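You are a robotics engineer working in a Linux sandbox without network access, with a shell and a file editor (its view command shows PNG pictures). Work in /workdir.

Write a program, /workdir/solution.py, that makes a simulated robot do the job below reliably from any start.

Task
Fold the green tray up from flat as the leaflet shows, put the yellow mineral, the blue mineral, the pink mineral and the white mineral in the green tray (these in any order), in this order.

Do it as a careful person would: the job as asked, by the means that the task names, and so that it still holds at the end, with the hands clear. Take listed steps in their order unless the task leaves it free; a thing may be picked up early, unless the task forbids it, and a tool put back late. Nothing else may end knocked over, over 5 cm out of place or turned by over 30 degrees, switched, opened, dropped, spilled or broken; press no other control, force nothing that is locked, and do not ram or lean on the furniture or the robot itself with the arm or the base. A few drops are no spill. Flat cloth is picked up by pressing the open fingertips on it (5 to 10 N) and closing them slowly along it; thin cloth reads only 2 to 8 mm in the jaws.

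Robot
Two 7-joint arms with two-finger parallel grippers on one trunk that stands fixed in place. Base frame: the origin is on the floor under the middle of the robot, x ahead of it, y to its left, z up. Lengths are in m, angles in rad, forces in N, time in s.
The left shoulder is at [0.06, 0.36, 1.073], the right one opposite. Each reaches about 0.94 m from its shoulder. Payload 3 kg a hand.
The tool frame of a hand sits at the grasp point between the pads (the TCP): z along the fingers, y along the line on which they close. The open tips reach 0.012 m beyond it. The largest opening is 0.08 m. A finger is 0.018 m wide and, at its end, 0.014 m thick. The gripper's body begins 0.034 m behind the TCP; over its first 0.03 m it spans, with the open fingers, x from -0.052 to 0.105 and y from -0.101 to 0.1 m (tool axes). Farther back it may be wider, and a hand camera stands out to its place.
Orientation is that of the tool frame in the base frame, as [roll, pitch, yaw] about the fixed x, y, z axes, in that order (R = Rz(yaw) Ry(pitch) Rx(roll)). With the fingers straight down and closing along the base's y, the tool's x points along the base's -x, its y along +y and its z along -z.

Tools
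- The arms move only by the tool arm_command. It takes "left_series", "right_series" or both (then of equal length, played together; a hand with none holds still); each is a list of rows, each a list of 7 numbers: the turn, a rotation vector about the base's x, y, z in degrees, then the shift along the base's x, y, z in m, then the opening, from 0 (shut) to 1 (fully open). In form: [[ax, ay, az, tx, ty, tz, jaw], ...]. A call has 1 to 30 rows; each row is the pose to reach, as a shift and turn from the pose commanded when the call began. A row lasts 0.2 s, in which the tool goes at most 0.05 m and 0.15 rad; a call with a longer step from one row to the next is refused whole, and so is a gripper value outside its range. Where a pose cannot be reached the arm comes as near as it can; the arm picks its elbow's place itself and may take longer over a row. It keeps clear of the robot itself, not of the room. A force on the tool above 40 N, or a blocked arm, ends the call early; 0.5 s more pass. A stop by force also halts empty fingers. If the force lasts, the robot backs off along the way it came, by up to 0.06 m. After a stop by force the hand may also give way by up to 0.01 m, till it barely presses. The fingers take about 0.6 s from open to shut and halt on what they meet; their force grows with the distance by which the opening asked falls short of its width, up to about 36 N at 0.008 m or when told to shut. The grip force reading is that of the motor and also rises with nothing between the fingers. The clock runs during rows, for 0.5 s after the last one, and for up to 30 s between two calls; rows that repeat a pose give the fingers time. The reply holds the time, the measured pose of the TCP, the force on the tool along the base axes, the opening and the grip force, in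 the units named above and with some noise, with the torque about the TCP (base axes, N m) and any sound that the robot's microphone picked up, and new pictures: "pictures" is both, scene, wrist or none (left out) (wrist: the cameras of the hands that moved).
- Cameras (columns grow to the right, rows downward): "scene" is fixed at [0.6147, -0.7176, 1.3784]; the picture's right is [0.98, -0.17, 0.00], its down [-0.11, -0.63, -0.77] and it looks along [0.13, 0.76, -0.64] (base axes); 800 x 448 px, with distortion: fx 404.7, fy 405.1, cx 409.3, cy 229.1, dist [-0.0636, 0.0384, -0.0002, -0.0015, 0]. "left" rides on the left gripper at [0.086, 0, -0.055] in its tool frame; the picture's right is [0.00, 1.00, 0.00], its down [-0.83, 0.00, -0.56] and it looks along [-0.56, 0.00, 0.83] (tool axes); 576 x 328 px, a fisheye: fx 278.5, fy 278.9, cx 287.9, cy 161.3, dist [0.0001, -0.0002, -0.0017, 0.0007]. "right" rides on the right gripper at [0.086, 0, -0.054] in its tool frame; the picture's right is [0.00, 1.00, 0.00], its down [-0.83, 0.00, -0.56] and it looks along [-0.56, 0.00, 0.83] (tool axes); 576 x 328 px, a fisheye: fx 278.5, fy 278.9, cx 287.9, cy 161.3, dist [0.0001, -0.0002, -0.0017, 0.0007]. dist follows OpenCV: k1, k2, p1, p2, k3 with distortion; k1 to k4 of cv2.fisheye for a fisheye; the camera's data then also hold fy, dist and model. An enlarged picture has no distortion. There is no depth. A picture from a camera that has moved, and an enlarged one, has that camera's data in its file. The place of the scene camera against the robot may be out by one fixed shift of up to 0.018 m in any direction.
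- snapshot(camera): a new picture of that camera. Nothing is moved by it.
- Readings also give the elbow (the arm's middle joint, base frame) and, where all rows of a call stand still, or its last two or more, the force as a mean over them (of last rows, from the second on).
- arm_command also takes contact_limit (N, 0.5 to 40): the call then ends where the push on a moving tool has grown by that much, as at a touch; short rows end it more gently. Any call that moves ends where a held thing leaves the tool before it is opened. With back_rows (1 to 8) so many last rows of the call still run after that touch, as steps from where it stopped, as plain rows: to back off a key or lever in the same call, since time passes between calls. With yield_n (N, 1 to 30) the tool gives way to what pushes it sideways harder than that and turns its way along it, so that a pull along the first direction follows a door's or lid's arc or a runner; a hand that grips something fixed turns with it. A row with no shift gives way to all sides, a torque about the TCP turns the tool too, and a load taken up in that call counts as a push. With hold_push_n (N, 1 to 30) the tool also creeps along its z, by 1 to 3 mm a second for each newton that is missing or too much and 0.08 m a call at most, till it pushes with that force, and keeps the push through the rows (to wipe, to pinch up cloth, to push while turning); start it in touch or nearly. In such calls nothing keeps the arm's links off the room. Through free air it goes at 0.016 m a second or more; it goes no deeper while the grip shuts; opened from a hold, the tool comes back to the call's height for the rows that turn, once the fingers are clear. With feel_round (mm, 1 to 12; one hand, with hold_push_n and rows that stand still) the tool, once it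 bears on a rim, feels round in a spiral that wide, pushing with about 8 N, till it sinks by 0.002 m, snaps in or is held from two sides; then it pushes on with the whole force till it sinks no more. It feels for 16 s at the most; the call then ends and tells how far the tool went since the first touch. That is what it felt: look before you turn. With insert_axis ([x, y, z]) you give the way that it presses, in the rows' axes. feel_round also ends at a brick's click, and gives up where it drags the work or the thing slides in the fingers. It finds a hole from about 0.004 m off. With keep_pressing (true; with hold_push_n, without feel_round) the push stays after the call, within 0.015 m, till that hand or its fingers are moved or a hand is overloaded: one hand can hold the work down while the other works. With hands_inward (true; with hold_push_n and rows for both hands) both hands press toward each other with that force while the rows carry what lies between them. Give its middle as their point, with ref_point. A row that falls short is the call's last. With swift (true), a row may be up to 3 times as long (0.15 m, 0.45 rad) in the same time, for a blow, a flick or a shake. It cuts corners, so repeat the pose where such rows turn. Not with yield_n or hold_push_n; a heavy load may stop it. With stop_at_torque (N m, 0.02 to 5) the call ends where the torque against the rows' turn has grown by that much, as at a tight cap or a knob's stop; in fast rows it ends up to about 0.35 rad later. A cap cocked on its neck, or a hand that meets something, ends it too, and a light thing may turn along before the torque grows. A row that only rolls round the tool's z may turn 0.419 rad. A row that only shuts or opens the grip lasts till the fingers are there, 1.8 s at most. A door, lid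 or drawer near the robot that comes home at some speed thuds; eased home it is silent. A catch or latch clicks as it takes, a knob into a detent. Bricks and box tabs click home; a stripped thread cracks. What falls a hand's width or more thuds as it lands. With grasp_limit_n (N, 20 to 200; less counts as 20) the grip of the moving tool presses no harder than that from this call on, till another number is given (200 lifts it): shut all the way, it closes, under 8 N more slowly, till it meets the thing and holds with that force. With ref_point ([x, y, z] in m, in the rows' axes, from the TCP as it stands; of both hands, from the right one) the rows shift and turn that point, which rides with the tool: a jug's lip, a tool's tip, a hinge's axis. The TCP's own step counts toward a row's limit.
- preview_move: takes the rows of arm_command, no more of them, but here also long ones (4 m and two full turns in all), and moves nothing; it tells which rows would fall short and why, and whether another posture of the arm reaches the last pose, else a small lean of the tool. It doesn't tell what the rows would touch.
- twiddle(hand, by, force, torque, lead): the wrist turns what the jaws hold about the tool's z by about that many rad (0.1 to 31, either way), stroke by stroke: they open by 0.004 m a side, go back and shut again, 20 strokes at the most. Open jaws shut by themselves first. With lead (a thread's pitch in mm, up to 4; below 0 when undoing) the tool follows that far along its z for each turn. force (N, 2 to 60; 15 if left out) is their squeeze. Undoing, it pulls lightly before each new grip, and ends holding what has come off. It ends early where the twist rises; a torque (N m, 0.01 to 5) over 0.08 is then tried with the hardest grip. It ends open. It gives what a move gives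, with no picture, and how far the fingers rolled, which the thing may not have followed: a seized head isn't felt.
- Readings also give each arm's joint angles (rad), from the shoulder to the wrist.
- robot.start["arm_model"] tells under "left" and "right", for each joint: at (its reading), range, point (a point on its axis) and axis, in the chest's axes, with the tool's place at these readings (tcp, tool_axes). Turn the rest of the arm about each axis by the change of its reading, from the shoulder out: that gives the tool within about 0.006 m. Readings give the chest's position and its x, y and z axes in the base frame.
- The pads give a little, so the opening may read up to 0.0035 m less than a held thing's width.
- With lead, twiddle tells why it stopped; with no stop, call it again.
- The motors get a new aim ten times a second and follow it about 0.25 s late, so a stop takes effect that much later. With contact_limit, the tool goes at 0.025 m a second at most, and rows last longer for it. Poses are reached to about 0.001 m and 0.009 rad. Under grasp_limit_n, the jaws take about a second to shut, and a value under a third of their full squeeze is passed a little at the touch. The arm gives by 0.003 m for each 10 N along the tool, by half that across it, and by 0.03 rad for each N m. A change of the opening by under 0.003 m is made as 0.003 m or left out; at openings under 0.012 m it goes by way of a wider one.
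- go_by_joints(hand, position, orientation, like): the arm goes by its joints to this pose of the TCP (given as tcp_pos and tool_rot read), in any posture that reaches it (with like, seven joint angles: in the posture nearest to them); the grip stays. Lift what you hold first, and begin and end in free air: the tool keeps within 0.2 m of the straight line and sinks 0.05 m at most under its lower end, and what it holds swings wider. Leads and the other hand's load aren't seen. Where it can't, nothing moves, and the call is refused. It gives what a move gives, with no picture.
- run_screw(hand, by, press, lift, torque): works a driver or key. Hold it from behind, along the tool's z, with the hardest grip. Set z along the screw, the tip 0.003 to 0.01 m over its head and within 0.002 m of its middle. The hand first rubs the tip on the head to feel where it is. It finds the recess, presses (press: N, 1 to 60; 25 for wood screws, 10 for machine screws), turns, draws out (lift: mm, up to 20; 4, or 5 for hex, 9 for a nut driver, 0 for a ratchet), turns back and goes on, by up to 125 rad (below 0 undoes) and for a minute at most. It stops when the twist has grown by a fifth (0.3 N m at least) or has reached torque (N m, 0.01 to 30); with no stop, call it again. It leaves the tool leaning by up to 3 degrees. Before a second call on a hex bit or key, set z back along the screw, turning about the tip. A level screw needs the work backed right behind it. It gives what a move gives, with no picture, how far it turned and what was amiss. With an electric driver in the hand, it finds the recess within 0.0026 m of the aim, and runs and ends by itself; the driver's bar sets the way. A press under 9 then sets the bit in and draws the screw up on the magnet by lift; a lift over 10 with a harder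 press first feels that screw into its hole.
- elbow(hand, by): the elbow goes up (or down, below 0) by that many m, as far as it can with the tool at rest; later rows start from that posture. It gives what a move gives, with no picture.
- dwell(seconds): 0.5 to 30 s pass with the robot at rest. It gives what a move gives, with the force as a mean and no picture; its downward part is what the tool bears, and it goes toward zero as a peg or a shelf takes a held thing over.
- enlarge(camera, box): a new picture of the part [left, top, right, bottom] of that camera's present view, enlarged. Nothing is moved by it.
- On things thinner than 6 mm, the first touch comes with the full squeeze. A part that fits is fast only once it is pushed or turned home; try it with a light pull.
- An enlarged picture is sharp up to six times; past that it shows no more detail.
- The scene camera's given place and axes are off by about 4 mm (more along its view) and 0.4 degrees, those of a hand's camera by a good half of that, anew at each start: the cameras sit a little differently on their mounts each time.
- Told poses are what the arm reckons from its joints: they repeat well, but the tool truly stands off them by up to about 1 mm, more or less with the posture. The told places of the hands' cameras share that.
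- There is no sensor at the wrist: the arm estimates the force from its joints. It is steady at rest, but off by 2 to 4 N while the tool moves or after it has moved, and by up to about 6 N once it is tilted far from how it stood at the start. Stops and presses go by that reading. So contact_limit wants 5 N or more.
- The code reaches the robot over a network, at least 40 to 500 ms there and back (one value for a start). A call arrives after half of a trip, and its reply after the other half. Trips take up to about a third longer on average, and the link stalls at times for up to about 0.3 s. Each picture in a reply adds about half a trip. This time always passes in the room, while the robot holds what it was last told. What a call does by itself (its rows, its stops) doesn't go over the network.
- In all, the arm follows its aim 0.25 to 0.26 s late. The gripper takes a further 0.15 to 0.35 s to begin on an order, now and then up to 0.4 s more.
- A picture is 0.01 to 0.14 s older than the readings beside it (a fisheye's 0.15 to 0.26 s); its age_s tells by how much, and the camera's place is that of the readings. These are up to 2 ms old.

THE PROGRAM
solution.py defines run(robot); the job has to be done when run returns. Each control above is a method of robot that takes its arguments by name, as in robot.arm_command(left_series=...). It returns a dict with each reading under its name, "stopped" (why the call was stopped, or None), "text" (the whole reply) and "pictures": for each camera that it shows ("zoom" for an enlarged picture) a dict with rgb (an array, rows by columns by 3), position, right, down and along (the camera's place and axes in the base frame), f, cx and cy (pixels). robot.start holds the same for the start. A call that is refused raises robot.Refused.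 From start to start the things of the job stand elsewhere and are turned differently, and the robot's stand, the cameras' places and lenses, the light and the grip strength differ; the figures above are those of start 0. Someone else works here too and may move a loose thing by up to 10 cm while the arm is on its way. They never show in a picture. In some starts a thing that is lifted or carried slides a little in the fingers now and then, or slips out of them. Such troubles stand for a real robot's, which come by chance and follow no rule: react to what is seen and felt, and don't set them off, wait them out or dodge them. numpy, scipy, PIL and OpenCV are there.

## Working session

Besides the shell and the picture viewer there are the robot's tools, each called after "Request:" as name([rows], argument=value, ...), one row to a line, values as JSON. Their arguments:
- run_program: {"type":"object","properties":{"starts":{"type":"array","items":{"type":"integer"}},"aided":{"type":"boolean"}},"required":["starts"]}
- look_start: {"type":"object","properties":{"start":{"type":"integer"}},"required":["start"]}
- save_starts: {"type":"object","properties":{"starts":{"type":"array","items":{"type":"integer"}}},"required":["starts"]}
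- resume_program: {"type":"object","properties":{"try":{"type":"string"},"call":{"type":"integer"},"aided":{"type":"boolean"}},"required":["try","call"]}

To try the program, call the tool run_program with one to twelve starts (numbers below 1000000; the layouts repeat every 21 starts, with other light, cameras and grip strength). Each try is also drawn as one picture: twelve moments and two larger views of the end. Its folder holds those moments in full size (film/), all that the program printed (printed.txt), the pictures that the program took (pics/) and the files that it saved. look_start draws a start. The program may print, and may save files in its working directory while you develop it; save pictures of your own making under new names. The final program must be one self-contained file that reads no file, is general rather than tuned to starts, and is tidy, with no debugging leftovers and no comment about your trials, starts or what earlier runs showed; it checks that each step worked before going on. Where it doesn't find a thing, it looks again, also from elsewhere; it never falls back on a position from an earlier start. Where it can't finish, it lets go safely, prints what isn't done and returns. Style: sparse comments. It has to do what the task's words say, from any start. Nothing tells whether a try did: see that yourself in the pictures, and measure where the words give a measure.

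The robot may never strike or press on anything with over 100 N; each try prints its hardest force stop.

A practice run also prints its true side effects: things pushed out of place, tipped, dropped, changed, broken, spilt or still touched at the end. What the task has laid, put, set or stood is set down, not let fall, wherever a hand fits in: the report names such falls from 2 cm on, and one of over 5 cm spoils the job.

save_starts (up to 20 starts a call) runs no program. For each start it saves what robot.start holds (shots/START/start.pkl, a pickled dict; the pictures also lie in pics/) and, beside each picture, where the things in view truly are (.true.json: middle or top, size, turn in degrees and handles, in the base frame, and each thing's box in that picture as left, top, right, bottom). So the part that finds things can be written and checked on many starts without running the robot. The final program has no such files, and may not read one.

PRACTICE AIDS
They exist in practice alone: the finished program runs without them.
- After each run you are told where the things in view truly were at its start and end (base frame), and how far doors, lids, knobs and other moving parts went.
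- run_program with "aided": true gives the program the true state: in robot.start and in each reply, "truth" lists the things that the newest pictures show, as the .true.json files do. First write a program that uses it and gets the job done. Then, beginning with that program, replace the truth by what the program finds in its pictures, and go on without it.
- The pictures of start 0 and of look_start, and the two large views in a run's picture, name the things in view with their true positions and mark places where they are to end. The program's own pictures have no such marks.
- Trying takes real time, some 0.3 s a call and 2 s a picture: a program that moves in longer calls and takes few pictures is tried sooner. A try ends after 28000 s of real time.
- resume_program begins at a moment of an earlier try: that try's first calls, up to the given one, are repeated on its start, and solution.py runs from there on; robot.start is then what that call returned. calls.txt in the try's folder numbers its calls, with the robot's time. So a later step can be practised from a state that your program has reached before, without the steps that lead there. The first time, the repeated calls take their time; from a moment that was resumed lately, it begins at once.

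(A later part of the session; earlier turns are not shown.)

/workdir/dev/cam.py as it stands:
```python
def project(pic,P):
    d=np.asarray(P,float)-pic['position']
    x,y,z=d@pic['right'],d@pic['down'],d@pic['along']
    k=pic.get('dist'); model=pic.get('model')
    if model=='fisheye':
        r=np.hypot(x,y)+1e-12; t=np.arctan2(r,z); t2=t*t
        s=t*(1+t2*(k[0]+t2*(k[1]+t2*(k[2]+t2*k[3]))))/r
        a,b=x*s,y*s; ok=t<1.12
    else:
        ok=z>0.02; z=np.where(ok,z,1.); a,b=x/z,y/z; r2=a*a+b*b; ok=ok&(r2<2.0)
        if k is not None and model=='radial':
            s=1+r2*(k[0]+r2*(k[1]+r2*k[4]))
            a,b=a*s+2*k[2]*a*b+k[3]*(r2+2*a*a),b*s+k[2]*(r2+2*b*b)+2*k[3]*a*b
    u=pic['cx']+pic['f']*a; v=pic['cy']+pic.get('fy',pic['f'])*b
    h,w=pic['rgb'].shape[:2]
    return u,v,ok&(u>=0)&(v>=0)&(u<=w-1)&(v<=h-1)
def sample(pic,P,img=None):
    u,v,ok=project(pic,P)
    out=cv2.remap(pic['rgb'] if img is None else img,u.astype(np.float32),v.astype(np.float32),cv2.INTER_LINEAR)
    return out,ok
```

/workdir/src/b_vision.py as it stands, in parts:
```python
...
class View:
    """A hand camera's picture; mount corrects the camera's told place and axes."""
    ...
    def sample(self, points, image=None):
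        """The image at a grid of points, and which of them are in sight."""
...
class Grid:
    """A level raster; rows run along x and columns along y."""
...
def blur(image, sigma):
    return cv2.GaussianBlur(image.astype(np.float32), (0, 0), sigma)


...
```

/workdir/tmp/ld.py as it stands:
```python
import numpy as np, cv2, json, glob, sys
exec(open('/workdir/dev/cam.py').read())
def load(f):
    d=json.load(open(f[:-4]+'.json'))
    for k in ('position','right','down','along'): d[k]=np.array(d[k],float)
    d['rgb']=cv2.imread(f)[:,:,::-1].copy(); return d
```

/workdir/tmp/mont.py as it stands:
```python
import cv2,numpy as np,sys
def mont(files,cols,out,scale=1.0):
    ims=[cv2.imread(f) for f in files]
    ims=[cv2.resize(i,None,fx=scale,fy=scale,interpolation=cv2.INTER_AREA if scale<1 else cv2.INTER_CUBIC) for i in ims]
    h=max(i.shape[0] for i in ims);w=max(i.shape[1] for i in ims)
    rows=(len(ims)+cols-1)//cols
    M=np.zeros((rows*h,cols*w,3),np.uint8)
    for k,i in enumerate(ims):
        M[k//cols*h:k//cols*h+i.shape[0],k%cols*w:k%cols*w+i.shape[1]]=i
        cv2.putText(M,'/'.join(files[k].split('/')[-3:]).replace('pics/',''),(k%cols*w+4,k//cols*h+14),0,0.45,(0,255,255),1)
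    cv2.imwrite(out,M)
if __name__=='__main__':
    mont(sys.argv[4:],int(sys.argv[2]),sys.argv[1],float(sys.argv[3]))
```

View /workdir/start0/pics/000_scene.png

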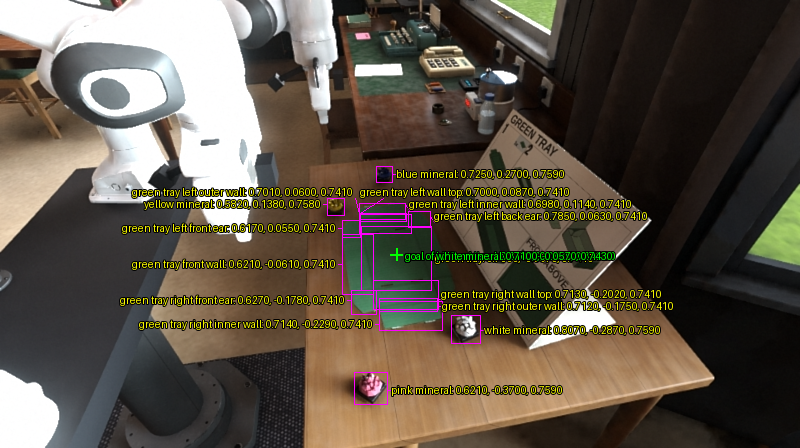

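```bash
cd /workdir; python3 tmp/mont.py tmp/m1.png 2 1.0 runs/036_start5/pics/002_left.png runs/036_start5/pics/002_right.png runs/036_start15/pics/002_left.png runs/036_start15/pics/002_right.png runs/036_start2/pics/002_left.png runs/036_start2/pics/002_right.png runs/036_start19/pics/002_left.png runs/036_start19/pics/002_right.png; cat runs/036_start5/solution.py | tail -32; python3 -c "
import json
t=json.load(open('runs/036_start5/truth.json'))
for k,v in t.items(): print(k,v)
" | cut -c1-260
```

```text
        A=np.radians(thw); d=np.array([su*np.cos(A),0,np.sin(A)]); n=np.array([-su*np.sin(A),0,np.cos(A)]); y=np.array([0,sv,0])
        def at(phi,gap=0,z=0.026):
            p=np.radians(phi); e=np.cos(p)*y+np.sin(p)*n; m=np.sin(p)*y-np.cos(p)*n
            c=np.array([su*0.0615,sv*0.0896,0])+0.03*d+0.034*e+m*(0.0015+0.013*abs(m[0])+0.0089*abs(m[1])+gap)
            return T.tip((c[0],c[1],z),lean(az,12),0)
        b.go(**{w:[at(0,0.012,0.09),at(0,0.012)]})
        b.go(**{w:[at(p) for p in range(0,156,5)]},v=0.008,tag='ear'); b.r.dwell(seconds=10)
        b.go(**{w:[at(p) for p in range(140,59,-20)]+[at(60,0,0.09)]},v=0.015)
    b.go(**{h:stand(T,0,-sv*0.045,0.1,-az,0,0.85)},tag='ears')
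def look(target,az,dist,pitch,jaw=1):
    al=rot('z',az)@np.array([np.cos(np.radians(pitch)),0,-np.sin(np.radians(pitch))])
    R=rot('z',az)@rot('y',pitch-56)@DOWN
    return Pose(np.array(target)-al*dist-R@np.array([0.086,0,-0.055]),R,jaw)
def shot(b,h,p,half):
    pic=b.r.snapshot(camera=h)['pictures'][h]; u,v,ok=project(pic,np.array([p]))
    k=pic['f']*half/np.linalg.norm(np.array(p)-pic['position'])
    return b.r.enlarge(camera=h,box=[int(max(0,u[0]-k)),int(max(0,v[0]-k)),int(min(576,u[0]+k)),int(min(328,v[0]+k))])['pictures']['zoom']
def job(robot,b):
    b.soft=True
    L=look([0.68,0.17,0.74],0,0.42,65); R=look([0.68,-0.22,0.74],0,0.42,65)
    b.go(left=L,right=R); b.go(left=[L]*2,right=[R]*2,pictures='both',tag='survey')
    T=true_frame(b); tr={k:dict(v) for k,v in b.truth.items()}
    for h,s in (('left',1),('right',-1)):
        P=look(T.c+[0,-0.03*s,0],-70*s,0.36,62)
        b.go(**{h:P}); b.go(**{h:[P]*2},pictures='wrist',tag='side')
        for n in (('yellow','blue') if s>0 else ('pink','white')):
            m=b.truth.get(n+' mineral')
            if not m: continue
            P=look(m['centre'],0,0.19,66)
            b.go(**{h:P}); b.go(**{h:[P]*2},pictures='wrist',tag=n)
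        b.go(**{h:L if s>0 else R})
    json.dump(b.truth,open('truth.json','w'))
tray {'name': 'green tray', 'centre': [0.734, -0.029, 0.741], 'size': [0.186, 0.123, 0.003], 'yaw': -101.0, 'tilt': 0, 'foot_top_z': [0.74, 0.743]}
yellow mineral {'name': 'yellow mineral', 'centre': [0.587, 0.151, 0.758], 'size': [0.039, 0.039, 0.036], 'yaw': -57.0, 'tilt': 0, 'foot_top_z': [0.74, 0.776]}
inside {'name': 'green tray inside', 'top': [0.738, -0.03, 0.743], 'size': [0.142, 0.096], 'yaw': -101.0}
blue mineral {'name': 'blue mineral', 'centre': [0.892, 0.123, 0.759], 'size': [0.039, 0.039, 0.038], 'yaw': -85.0, 'tilt': 0, 'foot_top_z': [0.74, 0.778]}
pink mineral {'name': 'pink mineral', 'centre': [0.6, -0.26, 0.759], 'size': [0.038, 0.039, 0.038], 'yaw': -123.0, 'tilt': 0, 'foot_top_z': [0.74, 0.778]}
white mineral {'name': 'white mineral', 'centre': [0.747, -0.314, 0.759], 'size': [0.039, 0.038, 0.037], 'yaw': -39.0, 'tilt': 0, 'foot_top_z': [0.74, 0.777]}
tray leaflet {'name': 'tray leaflet', 'centre': [1.078, -0.013, 0.873], 'size': [0.42, 0.193, 0.265], 'yaw': -87.0, 'tilt': 0, 'foot_top_z': [0.74, 1.005]}
right front ear {'name': 'green tray right front ear', 'centre': [0.629, -0.127, 0.741], 'handles': [[0.628, -0.15, 0.741]], 'moves': 'turns', 'axis': [-0.98, 0.2, 0.0], 'pivot': [0.632, -0.1, 0.741], 'now': 0.0, 'shut_open': [90.0, 0.0]}
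left front ear {'name': 'green tray left front ear', 'centre': [0.674, 0.102, 0.741], 'handles': [[0.683, 0.123, 0.741]], 'moves': 'turns', 'axis': [0.98, -0.2, 0.0], 'pivot': [0.667, 0.076, 0.741], 'now': 0.0, 'shut_open': [90.0, 0.0]}
right inner wall {'name': 'green tray right inner wall', 'centre': [0.7, -0.197, 0.741], 'handles': [[0.697, -0.213, 0.741]], 'moves': 'turns', 'axis': [-0.98, 0.2, 0.0], 'pivot': [0.705, -0.174, 0.741], 'now': 0.0, 'shut_open': [90.0, 0.0]}
right wall top {'name': 'green tray right wall top', 'centre': [0.706, -0.171, 0.741], 'moves': 'turns', 'axis': [-0.98, 0.2, 0.0], 'pivot': [0.706, -0.168, 0.741], 'now': 0.0, 'shut_open': [90.0, 0.0]}
right outer wall {'name': 'green tray right outer wall', 'centre': [0.711, -0.144, 0.741], 'moves': 'turns', 'axis': [-0.98, 0.2, 0.0], 'pivot': [0.716, -0.12, 0.741], 'now': 0.0, 'shut_open': [90.0, 0.0]}
left inner wall {'name': 'green tray left inner wall', 'centre': [0.768, 0.139, 0.741], 'handles': [[0.771, 0.155, 0.741]], 'moves': 'turns', 'axis': [0.98, -0.2, 0.0], 'pivot': [0.763, 0.116, 0.741], 'now': 0.0, 'shut_open': [90.0, 0.0]}
left wall top {'name': 'green tray left wall top', 'centre': [0.762, 0.113, 0.741], 'moves': 'turns', 'axis': [0.98, -0.2, 0.0], 'pivot': [0.762, 0.11, 0.741], 'now': 0.0, 'shut_open': [90.0, 0.0]}
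front wall {'name': 'green tray front wall', 'centre': [0.65, -0.012, 0.741], 'moves': 'turns', 'axis': [0.2, 0.98, 0.0], 'pivot': [0.674, -0.017, 0.741], 'now': 0.0, 'shut_open': [90.0, 0.0]}
left outer wall {'name': 'green tray left outer wall', 'centre': [0.757, 0.086, 0.741], 'moves': 'turns', 'axis': [0.98, -0.2, 0.0], 'pivot': [0.752, 0.063, 0.741], 'now': 0.0, 'shut_open': [90.0, 0.0]}
right back ear {'name': 'green tray right back ear', 'centre': [0.794, -0.16, 0.741], 'handles': [[0.786, -0.181, 0.741]], 'moves': 'turns', 'axis': [-0.98, 0.2, 0.0], 'pivot': [0.801, -0.134, 0.741], 'now': 0.0, 'shut_open': [90.0, 0.0]}
```

View /workdir/tmp/m1.png

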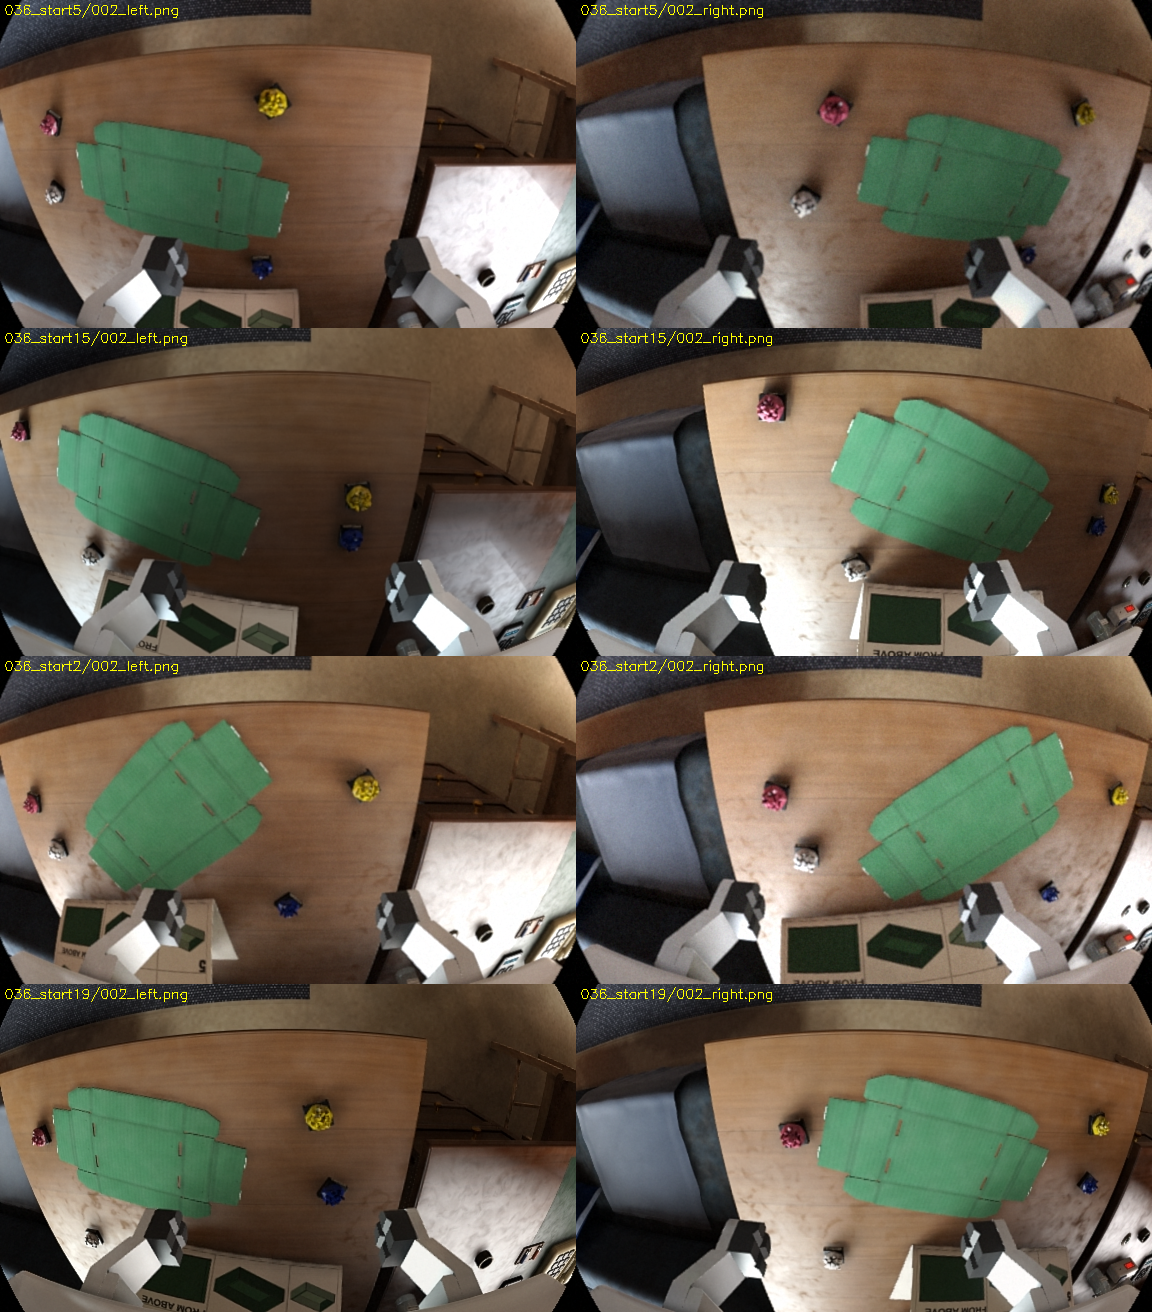

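```bash
cd /workdir; cat > tmp/c1.py <<'E'
exec(open('/workdir/tmp/ld.py').read())
rows=[]
for s in (5,2,6,15,19,10):
    r=f'runs/036_start{s}'; t=json.load(open(r+'/truth.json')); row=[]
    L=sorted(glob.glob(r+'/pics/*left.png')); R=sorted(glob.glob(r+'/pics/*right.png'))
    for n,f,f0 in (('yellow',L[3],L[1]),('blue',L[4],L[1]),('pink',R[3],R[1]),('white',R[4],R[1])):
        for g,k in ((f,45),(f0,22)):
            p=load(g); u,v,ok=project(p,np.array([t[n+' mineral']['centre']]))
            c=cv2.getRectSubPix(p['rgb'],(2*k,2*k),(float(u[0]),float(v[0])))
            row.append(cv2.resize(c,(150,150),interpolation=cv2.INTER_CUBIC))
    rows.append(np.hstack(row))
cv2.imwrite('tmp/m1.png',np.vstack(rows)[:,:,::-1])
E
python3 tmp/c1.py; ls shots/0 shots/0/pics; python3 - <<'E'
import json,glob
for s in range(20):
    T={}
    for f in glob.glob(f'/workdir/shots/{s}/pics/*.true.json'):
        d=json.load(open(f))
        for t in (d if isinstance(d,list) else d.get('things',[])): T[t['name']]=t
    g=lambda n:'%s(%.2f,%.2f,%d)'%(n[0],*T[n]['centre'][:2],T[n]['yaw']) if n in T else '-'
    print(s,*[g(n) for n in ('green tray','yellow mineral','blue mineral','pink mineral','white mineral','tray leaflet')])
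E
```

```text
shots/0:
pics
start.pkl

shots/0/pics:
000_left.json
000_left.png
000_left.true.json
000_right.json
000_right.png
000_right.true.json
000_scene.json
000_scene.png
000_scene.true.json
0 g(0.71,-0.06,-87) y(0.58,0.14,-100) b(0.72,0.27,-111) p(0.62,-0.37,-134) w(0.81,-0.29,-75) -
1 g(0.68,-0.07,-61) y(0.56,0.26,-85) b(0.81,0.20,-123) p(0.61,-0.34,-78) w(0.71,-0.30,-62) -
2 g(0.69,-0.04,-54) y(0.63,0.28,-55) b(0.85,0.17,-137) p(0.65,-0.35,-105) w(0.75,-0.31,-91) -
3 g(0.69,-0.07,-76) y(0.69,0.26,-109) b(0.80,0.24,-131) p(0.59,-0.31,-77) w(0.76,-0.28,-97) -
4 g(0.67,-0.05,-64) y(0.56,0.25,-87) b(0.69,0.20,-92) p(0.60,-0.29,-88) w(0.68,-0.30,-62) -
5 g(0.73,-0.03,-101) y(0.59,0.15,-57) b(0.89,0.12,-85) p(0.60,-0.26,-123) w(0.75,-0.31,-39) -
6 g(0.67,-0.03,-119) y(0.68,0.30,-45) b(0.78,0.28,-76) p(0.58,-0.34,-99) w(0.86,-0.26,-40) -
7 g(0.72,-0.08,-92) y(0.63,0.23,-90) b(0.77,0.23,-110) p(0.61,-0.30,-61) w(0.75,-0.34,-39) -
8 g(0.74,-0.07,-93) y(0.64,0.18,-66) b(0.72,0.22,-123) p(0.69,-0.38,-64) w(0.81,-0.36,-50) -
9 g(0.69,-0.07,-70) y(0.68,0.29,-101) b(0.81,0.24,-101) p(0.66,-0.31,-120) w(0.86,-0.33,-101) -
10 g(0.70,-0.02,-117) y(0.57,0.14,-95) b(0.76,0.29,-118) p(0.69,-0.28,-116) w(0.68,-0.37,-78) -
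11 g(0.73,-0.08,-68) y(0.59,0.17,-103) b(0.64,0.27,-121) p(0.61,-0.33,-108) w(0.91,-0.31,-48) -
12 g(0.73,-0.01,-81) y(0.66,0.23,-101) b(0.75,0.23,-132) p(0.57,-0.26,-111) w(0.74,-0.28,-72) -
13 g(0.70,-0.06,-119) y(0.58,0.21,-121) b(0.74,0.24,-111) p(0.71,-0.32,-99) w(0.65,-0.31,-55) -
14 g(0.67,-0.04,-73) y(0.60,0.22,-82) b(0.74,0.21,-125) p(0.61,-0.33,-72) w(0.76,-0.37,-46) -
15 g(0.69,-0.07,-113) y(0.69,0.28,-82) b(0.77,0.28,-92) p(0.56,-0.35,-96) w(0.83,-0.23,-59) -
16 g(0.74,-0.03,-95) y(0.65,0.22,-118) b(0.82,0.25,-109) p(0.60,-0.32,-114) w(0.79,-0.35,-101) -
17 g(0.72,-0.08,-58) y(0.69,0.24,-74) b(0.81,0.27,-120) p(0.57,-0.25,-59) w(0.71,-0.30,-90) -
18 g(0.69,-0.01,-109) y(0.68,0.25,-69) b(0.78,0.25,-106) p(0.57,-0.23,-123) w(0.84,-0.28,-92) -
19 g(0.70,-0.09,-103) y(0.63,0.22,-74) b(0.76,0.25,-120) p(0.66,-0.32,-79) w(0.92,-0.28,-89) -
```

View /workdir/tmp/m1.png

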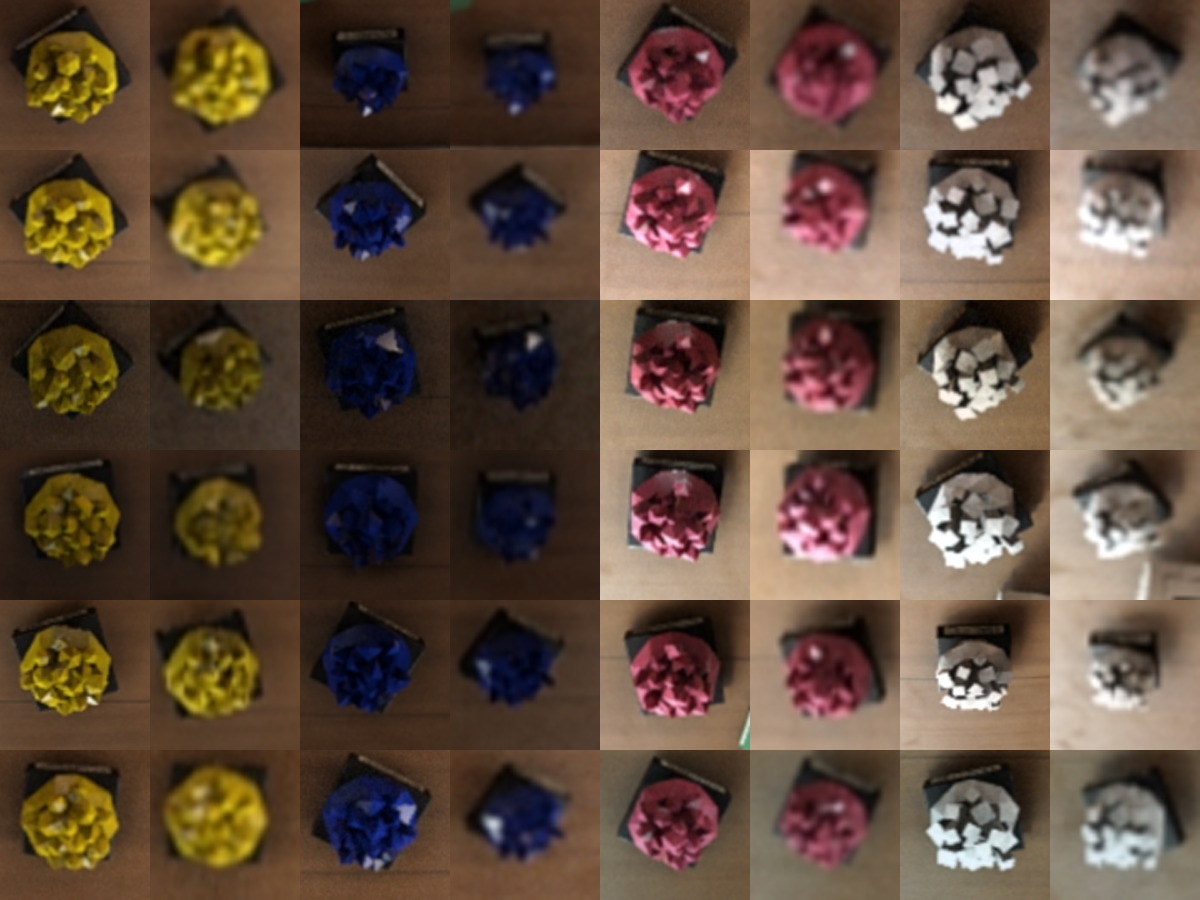

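Request:
save_starts(starts=[21,22,23,24,25,26,27,28,29,30,31,32,33,34,35,36,37,38,39,40])

```text
shots/21: start.pkl, pics/000_scene.true.json, pics/000_right.true.json, pics/000_left.true.json
shots/22: start.pkl, pics/000_scene.true.json, pics/000_right.true.json, pics/000_left.true.json
shots/23: start.pkl, pics/000_scene.true.json, pics/000_right.true.json, pics/000_left.true.json
shots/24: start.pkl, pics/000_scene.true.json, pics/000_right.true.json, pics/000_left.true.json
shots/25: start.pkl, pics/000_scene.true.json, pics/000_right.true.json, pics/000_left.true.json
shots/26: start.pkl, pics/000_scene.true.json, pics/000_right.true.json, pics/000_left.true.json
shots/27: start.pkl, pics/000_scene.true.json, pics/000_right.true.json, pics/000_left.true.json
shots/28: start.pkl, pics/000_scene.true.json, pics/000_right.true.json, pics/000_left.true.json
shots/29: start.pkl, pics/000_scene.true.json, pics/000_right.true.json, pics/000_left.true.json
shots/30: start.pkl, pics/000_scene.true.json, pics/000_right.true.json, pics/000_left.true.json
shots/31: start.pkl, pics/000_scene.true.json, pics/000_right.true.json, pics/000_left.true.json
shots/32: start.pkl, pics/000_scene.true.json, pics/000_right.true.json, pics/000_left.true.json
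shots/33: start.pkl, pics/000_scene.true.json, pics/000_right.true.json, pics/000_left.true.json
shots/34: start.pkl, pics/000_scene.true.json, pics/000_right.true.json, pics/000_left.true.json
shots/35: start.pkl, pics/000_scene.true.json, pics/000_right.true.json, pics/000_left.true.json
shots/36: start.pkl, pics/000_scene.true.json, pics/000_right.true.json, pics/000_left.true.json
shots/37: start.pkl, pics/000_scene.true.json, pics/000_right.true.json, pics/000_left.true.json
shots/38: start.pkl, pics/000_scene.true.json, pics/000_right.true.json, pics/000_left.true.json
shots/39: start.pkl, pics/000_scene.true.json, pics/000_right.true.json, pics/000_left.true.json
shots/40: start.pkl, pics/000_scene.true.json, pics/000_right.true.json, pics/000_left.true.json
```

```bash
cd /workdir; cat >> tmp/ld.py <<'E'
def truth_of(s):
    T={}
    for f in glob.glob(f'/workdir/shots/{s}/pics/*.true.json'):
        d=json.load(open(f))
        for t in (d if isinstance(d,list) else d.get('things',[])): T[t['name']]=t
    return T
def src(*names):
    for n in names: exec(compile(open(f'/workdir/src/{n}.py').read(),n,'exec'),globals())
np.set_printoptions(precision=2,suppress=True,linewidth=200)
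E
cat > tmp/c2.py <<'E'
exec(open('/workdir/tmp/ld.py').read()); src('a_head','b_vision')
S={}
for s in [*range(20),*range(21,41)]:
    T=truth_of(s)
    for cam in ('left','right'):
        p=load(f'shots/{s}/pics/000_{cam}.png'); V=View(p)
        for n in COLOURS:
            c=np.array(T[n+' mineral']['centre']); G=Grid(c[:2]-0.045,c[:2]+0.045,0.762,0.001)
            im,seen=V.sample(G.points); rr=np.linalg.norm(G.points[...,:2]-c[:2],axis=2)
            if not seen[rr<0.03].all(): continue
            L=np.log(im+4); a=L[...,0]-L[...,1]; b=L[...,1]-L[...,2]
            d=rr<0.014; ring=(rr>0.034)&(rr<0.044)&seen
            S.setdefault(n,[]).append([np.median(a[d]),np.median(b[d]),np.median(L[...,1][d]),L[...,1][rr<0.022].std(),np.median(a[ring]),np.median(b[ring]),np.median(L[...,1][ring]),L[...,1][ring].std()])
for n,v in S.items():
    print(n,len(v)); print(np.percentile(v,[0,5,50,95,100],axis=0))
E
python3 tmp/c2.py; python3 tmp/mont.py tmp/m1.png 3 0.7 shots/{22,24,26,28,32,40,27,36,39}/pics/000_right.png
```

```text
yellow 62
[[0.06 0.69 4.15 0.16 0.   0.02 3.63 0.09]
 [0.1  1.03 4.27 0.2  0.12 0.12 3.87 0.1 ]
 [0.2  1.68 4.61 0.33 0.3  0.32 4.35 0.25]
 [0.31 1.97 4.87 0.58 0.42 0.5  5.06 0.64]
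 [0.34 2.1  5.09 0.63 0.43 0.55 5.19 0.8 ]]
blue 59
[[-0.46 -1.1   2.55  0.36 -0.   -0.01  3.5   0.1 ]
 [-0.35 -1.05  2.73  0.4   0.06  0.04  3.82  0.15]
 [-0.18 -0.84  3.11  0.6   0.29  0.28  4.26  0.36]
 [ 0.05 -0.51  3.44  0.88  0.38  0.39  4.98  0.77]
 [ 0.14 -0.24  4.17  0.94  0.42  0.43  5.03  0.8 ]]
white 60
[[-0.03 -0.03  4.01  0.16  0.01  0.04  3.64  0.24]
 [-0.02 -0.    4.32  0.25  0.03  0.06  4.03  0.26]
 [ 0.05  0.06  4.76  0.36  0.15  0.16  4.92  0.54]
 [ 0.13  0.16  5.1   0.5   0.31  0.35  5.25  0.82]
 [ 0.22  0.2   5.38  0.55  0.39  0.42  5.46  0.95]]
pink 48
[[ 0.63 -0.28  3.54  0.34  0.04  0.08  4.09  0.12]
 [ 0.67 -0.23  3.6   0.39  0.1   0.11  4.29  0.17]
 [ 0.8  -0.15  3.83  0.54  0.18  0.23  4.79  0.36]
 [ 0.9  -0.07  4.25  0.73  0.33  0.38  5.22  0.78]
 [ 0.96 -0.04  4.38  0.85  0.35  0.39  5.37  0.88]]
```

View /workdir/tmp/m1.png

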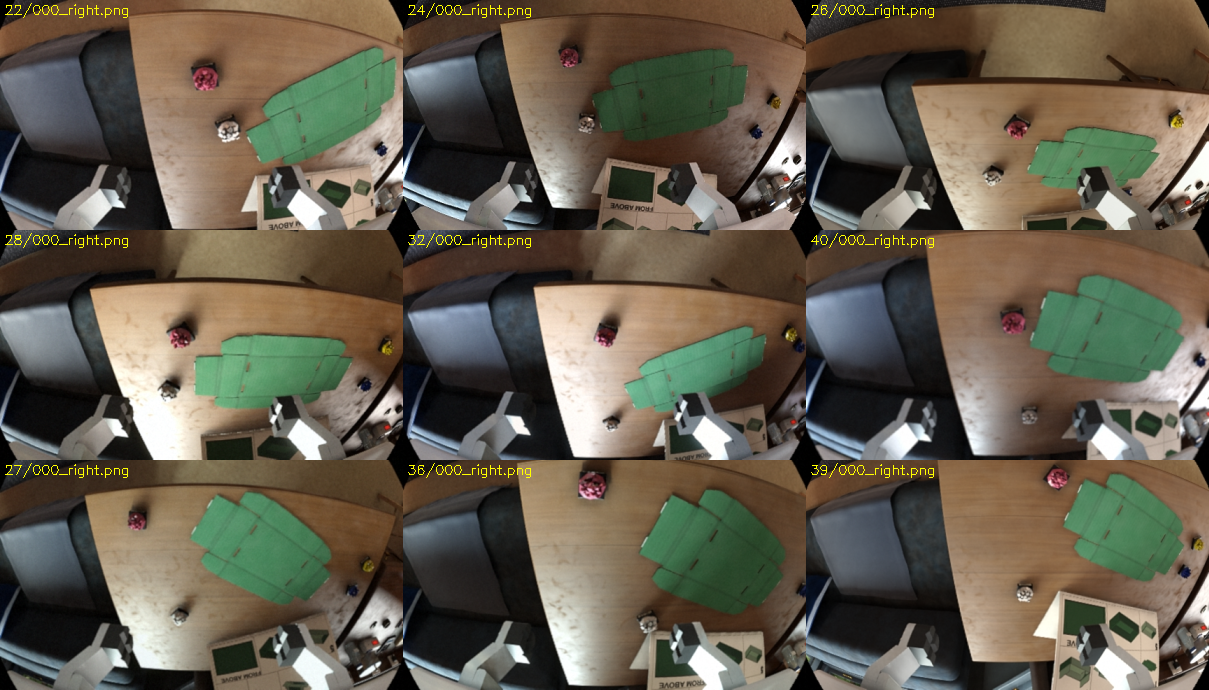

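```bash
cd /workdir; cat > tmp/c3.py <<'E'
exec(open('/workdir/tmp/ld.py').read()); src('a_head','b_vision')
def ring_mean(image, grid, inner, outer):
    n = int(outer / grid.cell) + 1
    radius = np.hypot(*np.mgrid[-n:n + 1, -n:n + 1]) * grid.cell
    kernel = ((radius >= inner) & (radius <= outer)).astype(np.float32)
    return cv2.filter2D(image.astype(np.float32), -1, kernel / kernel.sum())
def ramp(x,a,b): return np.clip((x-a)/(b-a),0,1)
def scores(view,grid):
    rgb,seen=view.sample(grid.points)
    log=np.log(rgb+4); soft=blur(log,1)
    rg,gb=soft[...,0]-soft[...,1],soft[...,1]-soft[...,2]
    hue={'yellow':ramp(gb-1.3*abs(rg),0.25,0.55)*ramp(rg,-0.15,0),
         'blue':ramp(-gb,0.12,0.35)*ramp(rg,0.35,0.2),
         'pink':ramp(rg-1.5*np.maximum(gb,0),0.3,0.55),
         'white':ramp(np.hypot(rg-0.07,gb-0.07),0.26,0.14)}
    L=log[...,1]; fine=abs(L-blur(L,0.003/grid.cell))
    out={}
    for c,h in hue.items():
        if c=='white':
            pit=ramp(cv2.morphologyEx(L,cv2.MORPH_BLACKHAT,cv2.getStructuringElement(cv2.MORPH_ELLIPSE,(13,13))),0.15,0.9)
            bright=ramp(blur(L,1)-cv2.erode(blur(L,1),cv2.getStructuringElement(cv2.MORPH_ELLIPSE,(27,27))),0.3,0.9)
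            rough=ramp(fine,0.02,0.08)
            s=ring_mean(h*bright,grid,0,0.014)*ring_mean(rough,grid,0,0.02)*(1-ring_mean(rough,grid,0.034,0.045))
        else:
            s=ring_mean(h,grid,0,0.018)-ring_mean(h,grid,0.03,0.045)
        out[c]=s
    rays=grid.points-view.eye
    w=(ring_mean(seen,grid,0,0.022)>0.95)*(rays[...,2]**2/np.sum(rays**2,axis=2))**1.5
    return out,w,rgb
sets=[]
for s in [*range(20),*range(21,41)]:
    sets.append((s,[View(load(f'shots/{s}/pics/000_{c}.png')) for c in ('left','right')],truth_of(s)))
for s in (5,2,6,15,19,10):
    r=f'runs/036_start{s}'; t=json.load(open(r+'/truth.json'))
    sets.append((f'S{s}',[View(load(f'{r}/pics/002_{c}.png')) for c in ('left','right')],t))
G=Grid((0.52,-0.45),(1.0,0.37),0.76,0.002)
ims=[]; ST={}
for s,V,T in sets:
    R=[scores(v,G) for v in V]; W=sum(r[1] for r in R); o=[]
    for c in COLOURS:
        S=sum(r[0][c]*r[1] for r in R)/(W+0.03)
        t=np.array(T[c+' mineral']['centre']); d=np.linalg.norm(G.points[...,:2]-t[:2],axis=2)
        k=np.unravel_index((S*(d<0.03)).argmax(),S.shape); k2=np.unravel_index((S*(d>0.05)).argmax(),S.shape)
        if W[np.unravel_index(d.argmin(),d.shape)]<0.05: continue
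        ST.setdefault(c,[]).append((S[k],S[k2],d[k]*1e3))
        if S[k2]>0.7*S[k]:
            print(s,c,'%.2f vs %.2f at'%(S[k],S[k2]),G.points[k2][:2])
            if len(ims)<6:
                im=(R[1][2] if R[1][1][k2]>R[0][1][k2] else R[0][2]).astype(np.uint8).copy(); cv2.circle(im,(int(k2[1]),int(k2[0])),14,(255,0,0),1); ims.append(np.hstack([im,np.repeat((np.clip(S,0,1)*255).astype(np.uint8)[...,None],3,2)]))
for c,v in ST.items(): print(c,len(v),np.percentile(v,[0,10,50,90,100],axis=0).T.tolist().__repr__()[:0],*np.percentile(v,[0,10,50,90,100],axis=0).T)
if ims: cv2.imwrite('tmp/m1.png',np.vstack(ims[:4])[:,:,::-1])
E
python3 tmp/c3.py
```

```text
0 white 0.53 vs 0.42 at [ 0.68 -0.45]
6 white 0.39 vs 0.42 at [ 0.69 -0.45]
9 white 0.48 vs 0.41 at [ 0.94 -0.21]
11 white 0.53 vs 0.37 at [0.89 0.25]
15 white 0.51 vs 0.42 at [ 0.9  -0.22]
22 white 0.63 vs 0.45 at [0.88 0.19]
24 white 0.45 vs 0.35 at [ 0.92 -0.24]
30 white 0.43 vs 0.38 at [ 0.93 -0.21]
32 white 0.38 vs 0.33 at [1.   0.27]
36 white 0.42 vs 0.32 at [0.94 0.18]
40 white 0.40 vs 0.38 at [ 0.89 -0.11]
S15 white 0.60 vs 0.45 at [ 0.9  -0.22]
S10 white 0.66 vs 0.47 at [ 0.85 -0.28]
yellow 44  [0.64 0.9  0.95 0.97 0.97] [0.   0.01 0.04 0.19 0.29] [1.   1.41 4.   6.96 8.06]
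blue 45  [0.58 0.84 0.91 0.95 0.96] [0.   0.   0.   0.01 0.03] [ 1.    3.    5.39 10.46 13.45]
pink 44  [0.81 0.87 0.92 0.96 0.96] [0.   0.   0.   0.08 0.29] [ 0.    2.07  5.1   8.06 10.  ]
white 46  [0.38 0.44 0.59 0.73 0.81] [0.21 0.27 0.33 0.43 0.47] [ 3.61  6.16 10.72 18.35 19.7 ]
```

```bash
cd /workdir; cat > tmp/c4.py <<'E'
exec(open('/workdir/tmp/c3.py').read().split('def scores')[0])
import pickle
from scipy.optimize import minimize
sets=[]
for s in [*range(20),*range(21,41)]:
    sets.append((s,[View(load(f'shots/{s}/pics/000_{c}.png')) for c in ('left','right')],truth_of(s)))
for s in (5,2,6,15,19,10):
    r=f'runs/036_start{s}'; t=json.load(open(r+'/truth.json'))
    sets.append((f'S{s}',[View(load(f'{r}/pics/002_{c}.png')) for c in ('left','right')],t))
    sets.append((f'T{s}',[View(load(sorted(glob.glob(f'{r}/pics/*{c}.png'))[2])) for c in ('left','right')],t))
G=Grid((0.50,-0.47),(1.02,0.39),0.76,0.002)
def disc(n): return cv2.getStructuringElement(cv2.MORPH_ELLIPSE,(n,n))
def feats(view,grid):
    rgb,seen=view.sample(grid.points)
    log=np.log(rgb+4); soft=blur(log,1)
    rg,gb=soft[...,0]-soft[...,1],soft[...,1]-soft[...,2]
    L=blur(log[...,1],0.6)
    neutral=ramp(np.hypot(rg-0.07,gb-0.07),0.26,0.14)
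    gx,gy=cv2.Sobel(L,-1,1,0)/8,cv2.Sobel(L,-1,0,1)/8
    n=1/np.hypot(np.hypot(gx,gy),0.1); gx=gx*n; gy=gy*n
    def iso(a,b):
        xx,yy,xy=(ring_mean(q,grid,a,b) for q in (gx*gx,gy*gy,gx*gy))
        return xx+yy-np.hypot(xx-yy,2*xy), xx+yy
    hat=L-cv2.morphologyEx(L,cv2.MORPH_OPEN,disc(25)); pit=cv2.morphologyEx(L,cv2.MORPH_CLOSE,disc(25))-L
    F={'neutral':ring_mean(neutral,grid,0,0.014),'neutral_o':ring_mean(neutral,grid,0.032,0.045)}
    F['iso_i'],F['en_i']=iso(0,0.014);F['iso_m'],F['en_m']=iso(0.014,0.028);F['iso_o'],F['en_o']=iso(0.034,0.046)
    F['hat']=ring_mean(ramp(hat,0,0.8),grid,0,0.014); F['pit']=ring_mean(ramp(pit,0.3,1.2),grid,0.016,0.028); F['pit_o']=ring_mean(ramp(pit,0.3,1.2),grid,0.036,0.048); F['pit_i']=ring_mean(ramp(pit,0.3,1.2),grid,0,0.013)
    g=np.clip(-rg-0.15,0,0.2)/0.2
    F['green_i']=ring_mean(g,grid,0,0.02);F['green_o']=ring_mean(g,grid,0.03,0.06)
    rays=grid.points-view.eye
    w=(ring_mean(seen,grid,0,0.022)>0.95)*(rays[...,2]**2/np.sum(rays**2,axis=2))
    return F,w,rgb
D=[]
for s,V,T in sets:
    t=np.array(T['white mineral']['centre']); d=np.linalg.norm(G.points[...,:2]-t[:2],axis=2)
    for v in V:
        F,w,rgb=feats(v,G); D.append((s,np.dstack(list(F.values())).astype(np.float32),w,d,rgb.astype(np.uint8)))
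names=list(F)
pickle.dump((names,D),open('/tmp/D.pkl','wb'))
E
python3 tmp/c4.py; cat > tmp/c5.py <<'E'
import pickle,numpy as np,cv2
from scipy.optimize import minimize
np.set_printoptions(precision=2,suppress=True,linewidth=200)
names,D=pickle.load(open('/tmp/D.pkl','rb'))
pos=np.vstack([F[(d<0.005)&(w>0.2)] for s,F,w,d,_ in D]); neg=np.vstack([F[(d>0.04)&(w>0.2)&(F[...,0]>0.3)&(F[...,3]>0.1)][::3] for s,F,w,d,_ in D])
print(len(pos),len(neg))
for i,n in enumerate(names): print(n,np.percentile(pos[:,i],[1,10,50,90,99]),np.percentile(neg[:,i],[1,10,50,90,99]))
def fit(idx):
    X=np.vstack([pos,neg])[:,idx]; X=np.c_[X,np.ones(len(X))].astype(float); y=np.r_[np.ones(len(pos)),-np.ones(len(neg))]; wt=np.where(y>0,3.,1.)
    def f(w):
        m=y*(X@w); p=1/(1+np.exp(np.clip(m,-30,30)))
        return wt@np.logaddexp(0,-m)+0.2*w[:-1]@w[:-1], -(wt*p*y)@X+0.4*np.r_[w[:-1],0]
    r=minimize(f,np.zeros(X.shape[1]),jac=True,method='L-BFGS-B'); return r.fun,r.x
idx=[]
for k in range(8):
    res=[(fit(idx+[i]),i) for i in range(len(names)) if i not in idx]; (l,w),i=min(res,key=lambda r:r[0][0]); idx.append(i)
    m=[]
    for s,F,wt,d,_ in D:
        S=F[...,idx]@w[:-1]+w[-1]; ok=wt>0.2
        if (ok&(d<0.005)).any(): m.append((S[ok&(d<0.02)].max(),S[ok&(d>0.05)].max()))
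    m=np.array(m); print([names[j] for j in idx],w,round(l),np.percentile(m[:,0],[0,5,50]),np.percentile(m[:,1],[50,95,100]),(m[:,0]<m[:,1]).sum(),len(m))
E
python3 tmp/c5.py
```

```text
1428 197440
neutral [0.67 0.91 1.   1.   1.  ] [0.31 0.38 0.74 1.   1.  ]
neutral_o [0.01 0.21 0.8  0.94 1.  ] [0.1  0.27 0.58 0.92 1.  ]
iso_i [0.13 0.27 0.47 0.62 0.71] [0.   0.01 0.04 0.2  0.49]
en_i [0.23 0.49 0.63 0.73 0.77] [0.1  0.12 0.28 0.48 0.7 ]
iso_m [0.21 0.27 0.4  0.55 0.63] [0.   0.02 0.08 0.24 0.39]
en_m [0.27 0.35 0.49 0.61 0.68] [0.05 0.11 0.23 0.37 0.51]
iso_o [0.07 0.1  0.15 0.21 0.27] [0.01 0.03 0.09 0.2  0.29]
en_o [0.1  0.15 0.21 0.28 0.39] [0.04 0.09 0.19 0.29 0.39]
hat [0.12 0.25 0.43 0.74 0.98] [0.   0.02 0.11 0.55 0.96]
pit [0.01 0.02 0.1  0.23 0.34] [-0.    0.    0.05  0.4   0.67]
pit_o [0.01 0.04 0.11 0.15 0.23] [-0.    0.    0.05  0.29  0.43]
pit_i [0.   0.04 0.13 0.3  0.5 ] [-0.    0.    0.01  0.44  1.  ]
green_i [-0. -0.  0.  0.  0.] [-0.   -0.    0.    0.15  0.45]
green_o [-0.   -0.    0.    0.    0.19] [-0.   -0.    0.    0.32  0.53]
['iso_m'] [19.42 -8.55] 9593 [0.16 0.55 2.61] [2.84 4.1  4.54] 41 78
['iso_m', 'pit'] [ 35.07 -25.36  -9.68] 4966 [-1.34  1.18  4.38] [4.01 6.3  7.88] 34 78
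['iso_m', 'pit', 'neutral'] [ 34.52 -19.56  13.93 -22.37] 3104 [0.36 2.53 5.88] [0.05 3.54 6.45] 3 78
['iso_m', 'pit', 'neutral', 'iso_i'] [ 24.19 -19.73  14.13  13.07 -22.91] 1895 [-1.57  1.5   6.1 ] [-1.8   1.53  5.91] 4 78
['iso_m', 'pit', 'neutral', 'iso_i', 'pit_o'] [ 25.38 -22.49  13.12  13.06  13.35 -23.17] 1636 [-1.74  1.91  6.46] [-1.83  1.51  5.89] 1 78
['iso_m', 'pit', 'neutral', 'iso_i', 'pit_o', 'en_m'] [ 15.82 -24.31  13.29  12.99  13.2   13.6  -25.49] 1474 [-1.5   2.19  6.65] [-1.84  1.27  6.26] 1 78
['iso_m', 'pit', 'neutral', 'iso_i', 'pit_o', 'en_m', 'green_o'] [ 14.88 -23.86  12.96  12.36  12.16  13.76 -12.53 -24.48] 1373 [-1.18  2.35  6.36] [-2.11  0.9   6.35] 1 78
['iso_m', 'pit', 'neutral', 'iso_i', 'pit_o', 'en_m', 'green_o', 'pit_i'] [ 14.23 -21.13  12.18  13.9   10.74  14.33 -12.93  -3.07 -23.88] 1337 [-1.17  2.17  6.68] [-2.2   0.91  6.57] 1 78
```

```bash
cd /workdir; cat > tmp/c6.py <<'E'
import pickle,numpy as np,cv2
np.set_printoptions(precision=2,suppress=True,linewidth=200)
names,D=pickle.load(open('/tmp/D.pkl','rb'))
X,Y=np.meshgrid(np.arange(0.5,1.02,0.002),np.arange(-0.47,0.39,0.002),indexing='ij')
inside=(X>0.525)&(Y>-0.445)&(Y<0.362)&(X<1.0)
def ev(f,show=False):
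    m=[];ims=[]
    for a,b in zip(D[::2],D[1::2]):
        w=[q[2]**1.5 for q in (a,b)]; W=w[0]+w[1]
        S=sum(f({n:q[1][...,i] for i,n in enumerate(names)})*k for q,k in zip((a,b),w))/(W+0.03)*inside; d=a[3]
        if not (W[d<0.005]>0.05).all(): continue
        k=np.unravel_index((S*(d<0.03)).argmax(),S.shape); k2=np.unravel_index((S*(d>0.05)).argmax(),S.shape)
        m.append((S[k],S[k2],S[k2]/S[k],d[k]*1e3))
        if show:
            im=(a if w[0][k2]>w[1][k2] else b)[4].copy(); cv2.circle(im,(int(k2[1]),int(k2[0])),14,(255,0,0),1); cv2.putText(im,'%s %.2f %.2f'%(a[0],S[k],S[k2]),(3,12),0,0.45,(255,255,0)); ims.append((S[k2]/S[k],im))
    print(len(m),*np.percentile(m,[0,10,50,90,100],axis=0).T)
    if show:
        ims=[i for _,i in sorted(ims,key=lambda p:-p[0])[:6]]; cv2.imwrite('tmp/m1.png',np.vstack([np.hstack(ims[:3]),np.hstack(ims[3:])])[:,:,::-1])
ev(lambda F:F['neutral']*(F['iso_i']+F['iso_m']))
ev(lambda F:F['neutral']*(F['iso_i']+F['iso_m']-F['pit']))
ev(lambda F:F['neutral']*(F['iso_i']+2*F['iso_m']-F['iso_o']))
ev(lambda F:F['neutral']**2*np.sqrt(abs(F['iso_i']*F['iso_m']))*(1-F['pit']))
ev(lambda F:F['neutral']**2*np.sqrt(abs(F['iso_i']*F['iso_m'])),True)
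E
python3 tmp/c6.py
```

```text
51 [0.68 0.77 0.95 1.12 1.19] [0.26 0.32 0.42 0.59 0.71] [0.26 0.32 0.48 0.68 0.74] [ 1.    5.39  9.85 19.1  26.93]
51 [0.57 0.65 0.76 0.94 0.98] [0.23 0.26 0.37 0.51 0.57] [0.27 0.31 0.49 0.71 0.95] [ 1.41  3.16  5.83 12.04 23.41]
51 [0.92 1.01 1.32 1.57 1.67] [0.31 0.39 0.57 0.71 0.87] [0.21 0.27 0.44 0.61 0.76] [ 1.    5.   10.63 17.2  28.65]
51 [0.26 0.31 0.37 0.45 0.48] [0.09 0.11 0.17 0.25 0.28] [0.21 0.28 0.45 0.72 0.91] [ 1.    3.    5.39 12.37 23.09]
51 [0.32 0.36 0.46 0.56 0.59] [0.1  0.12 0.18 0.27 0.32] [0.16 0.25 0.43 0.62 0.74] [ 1.    5.39  9.9  19.72 28.02]
```

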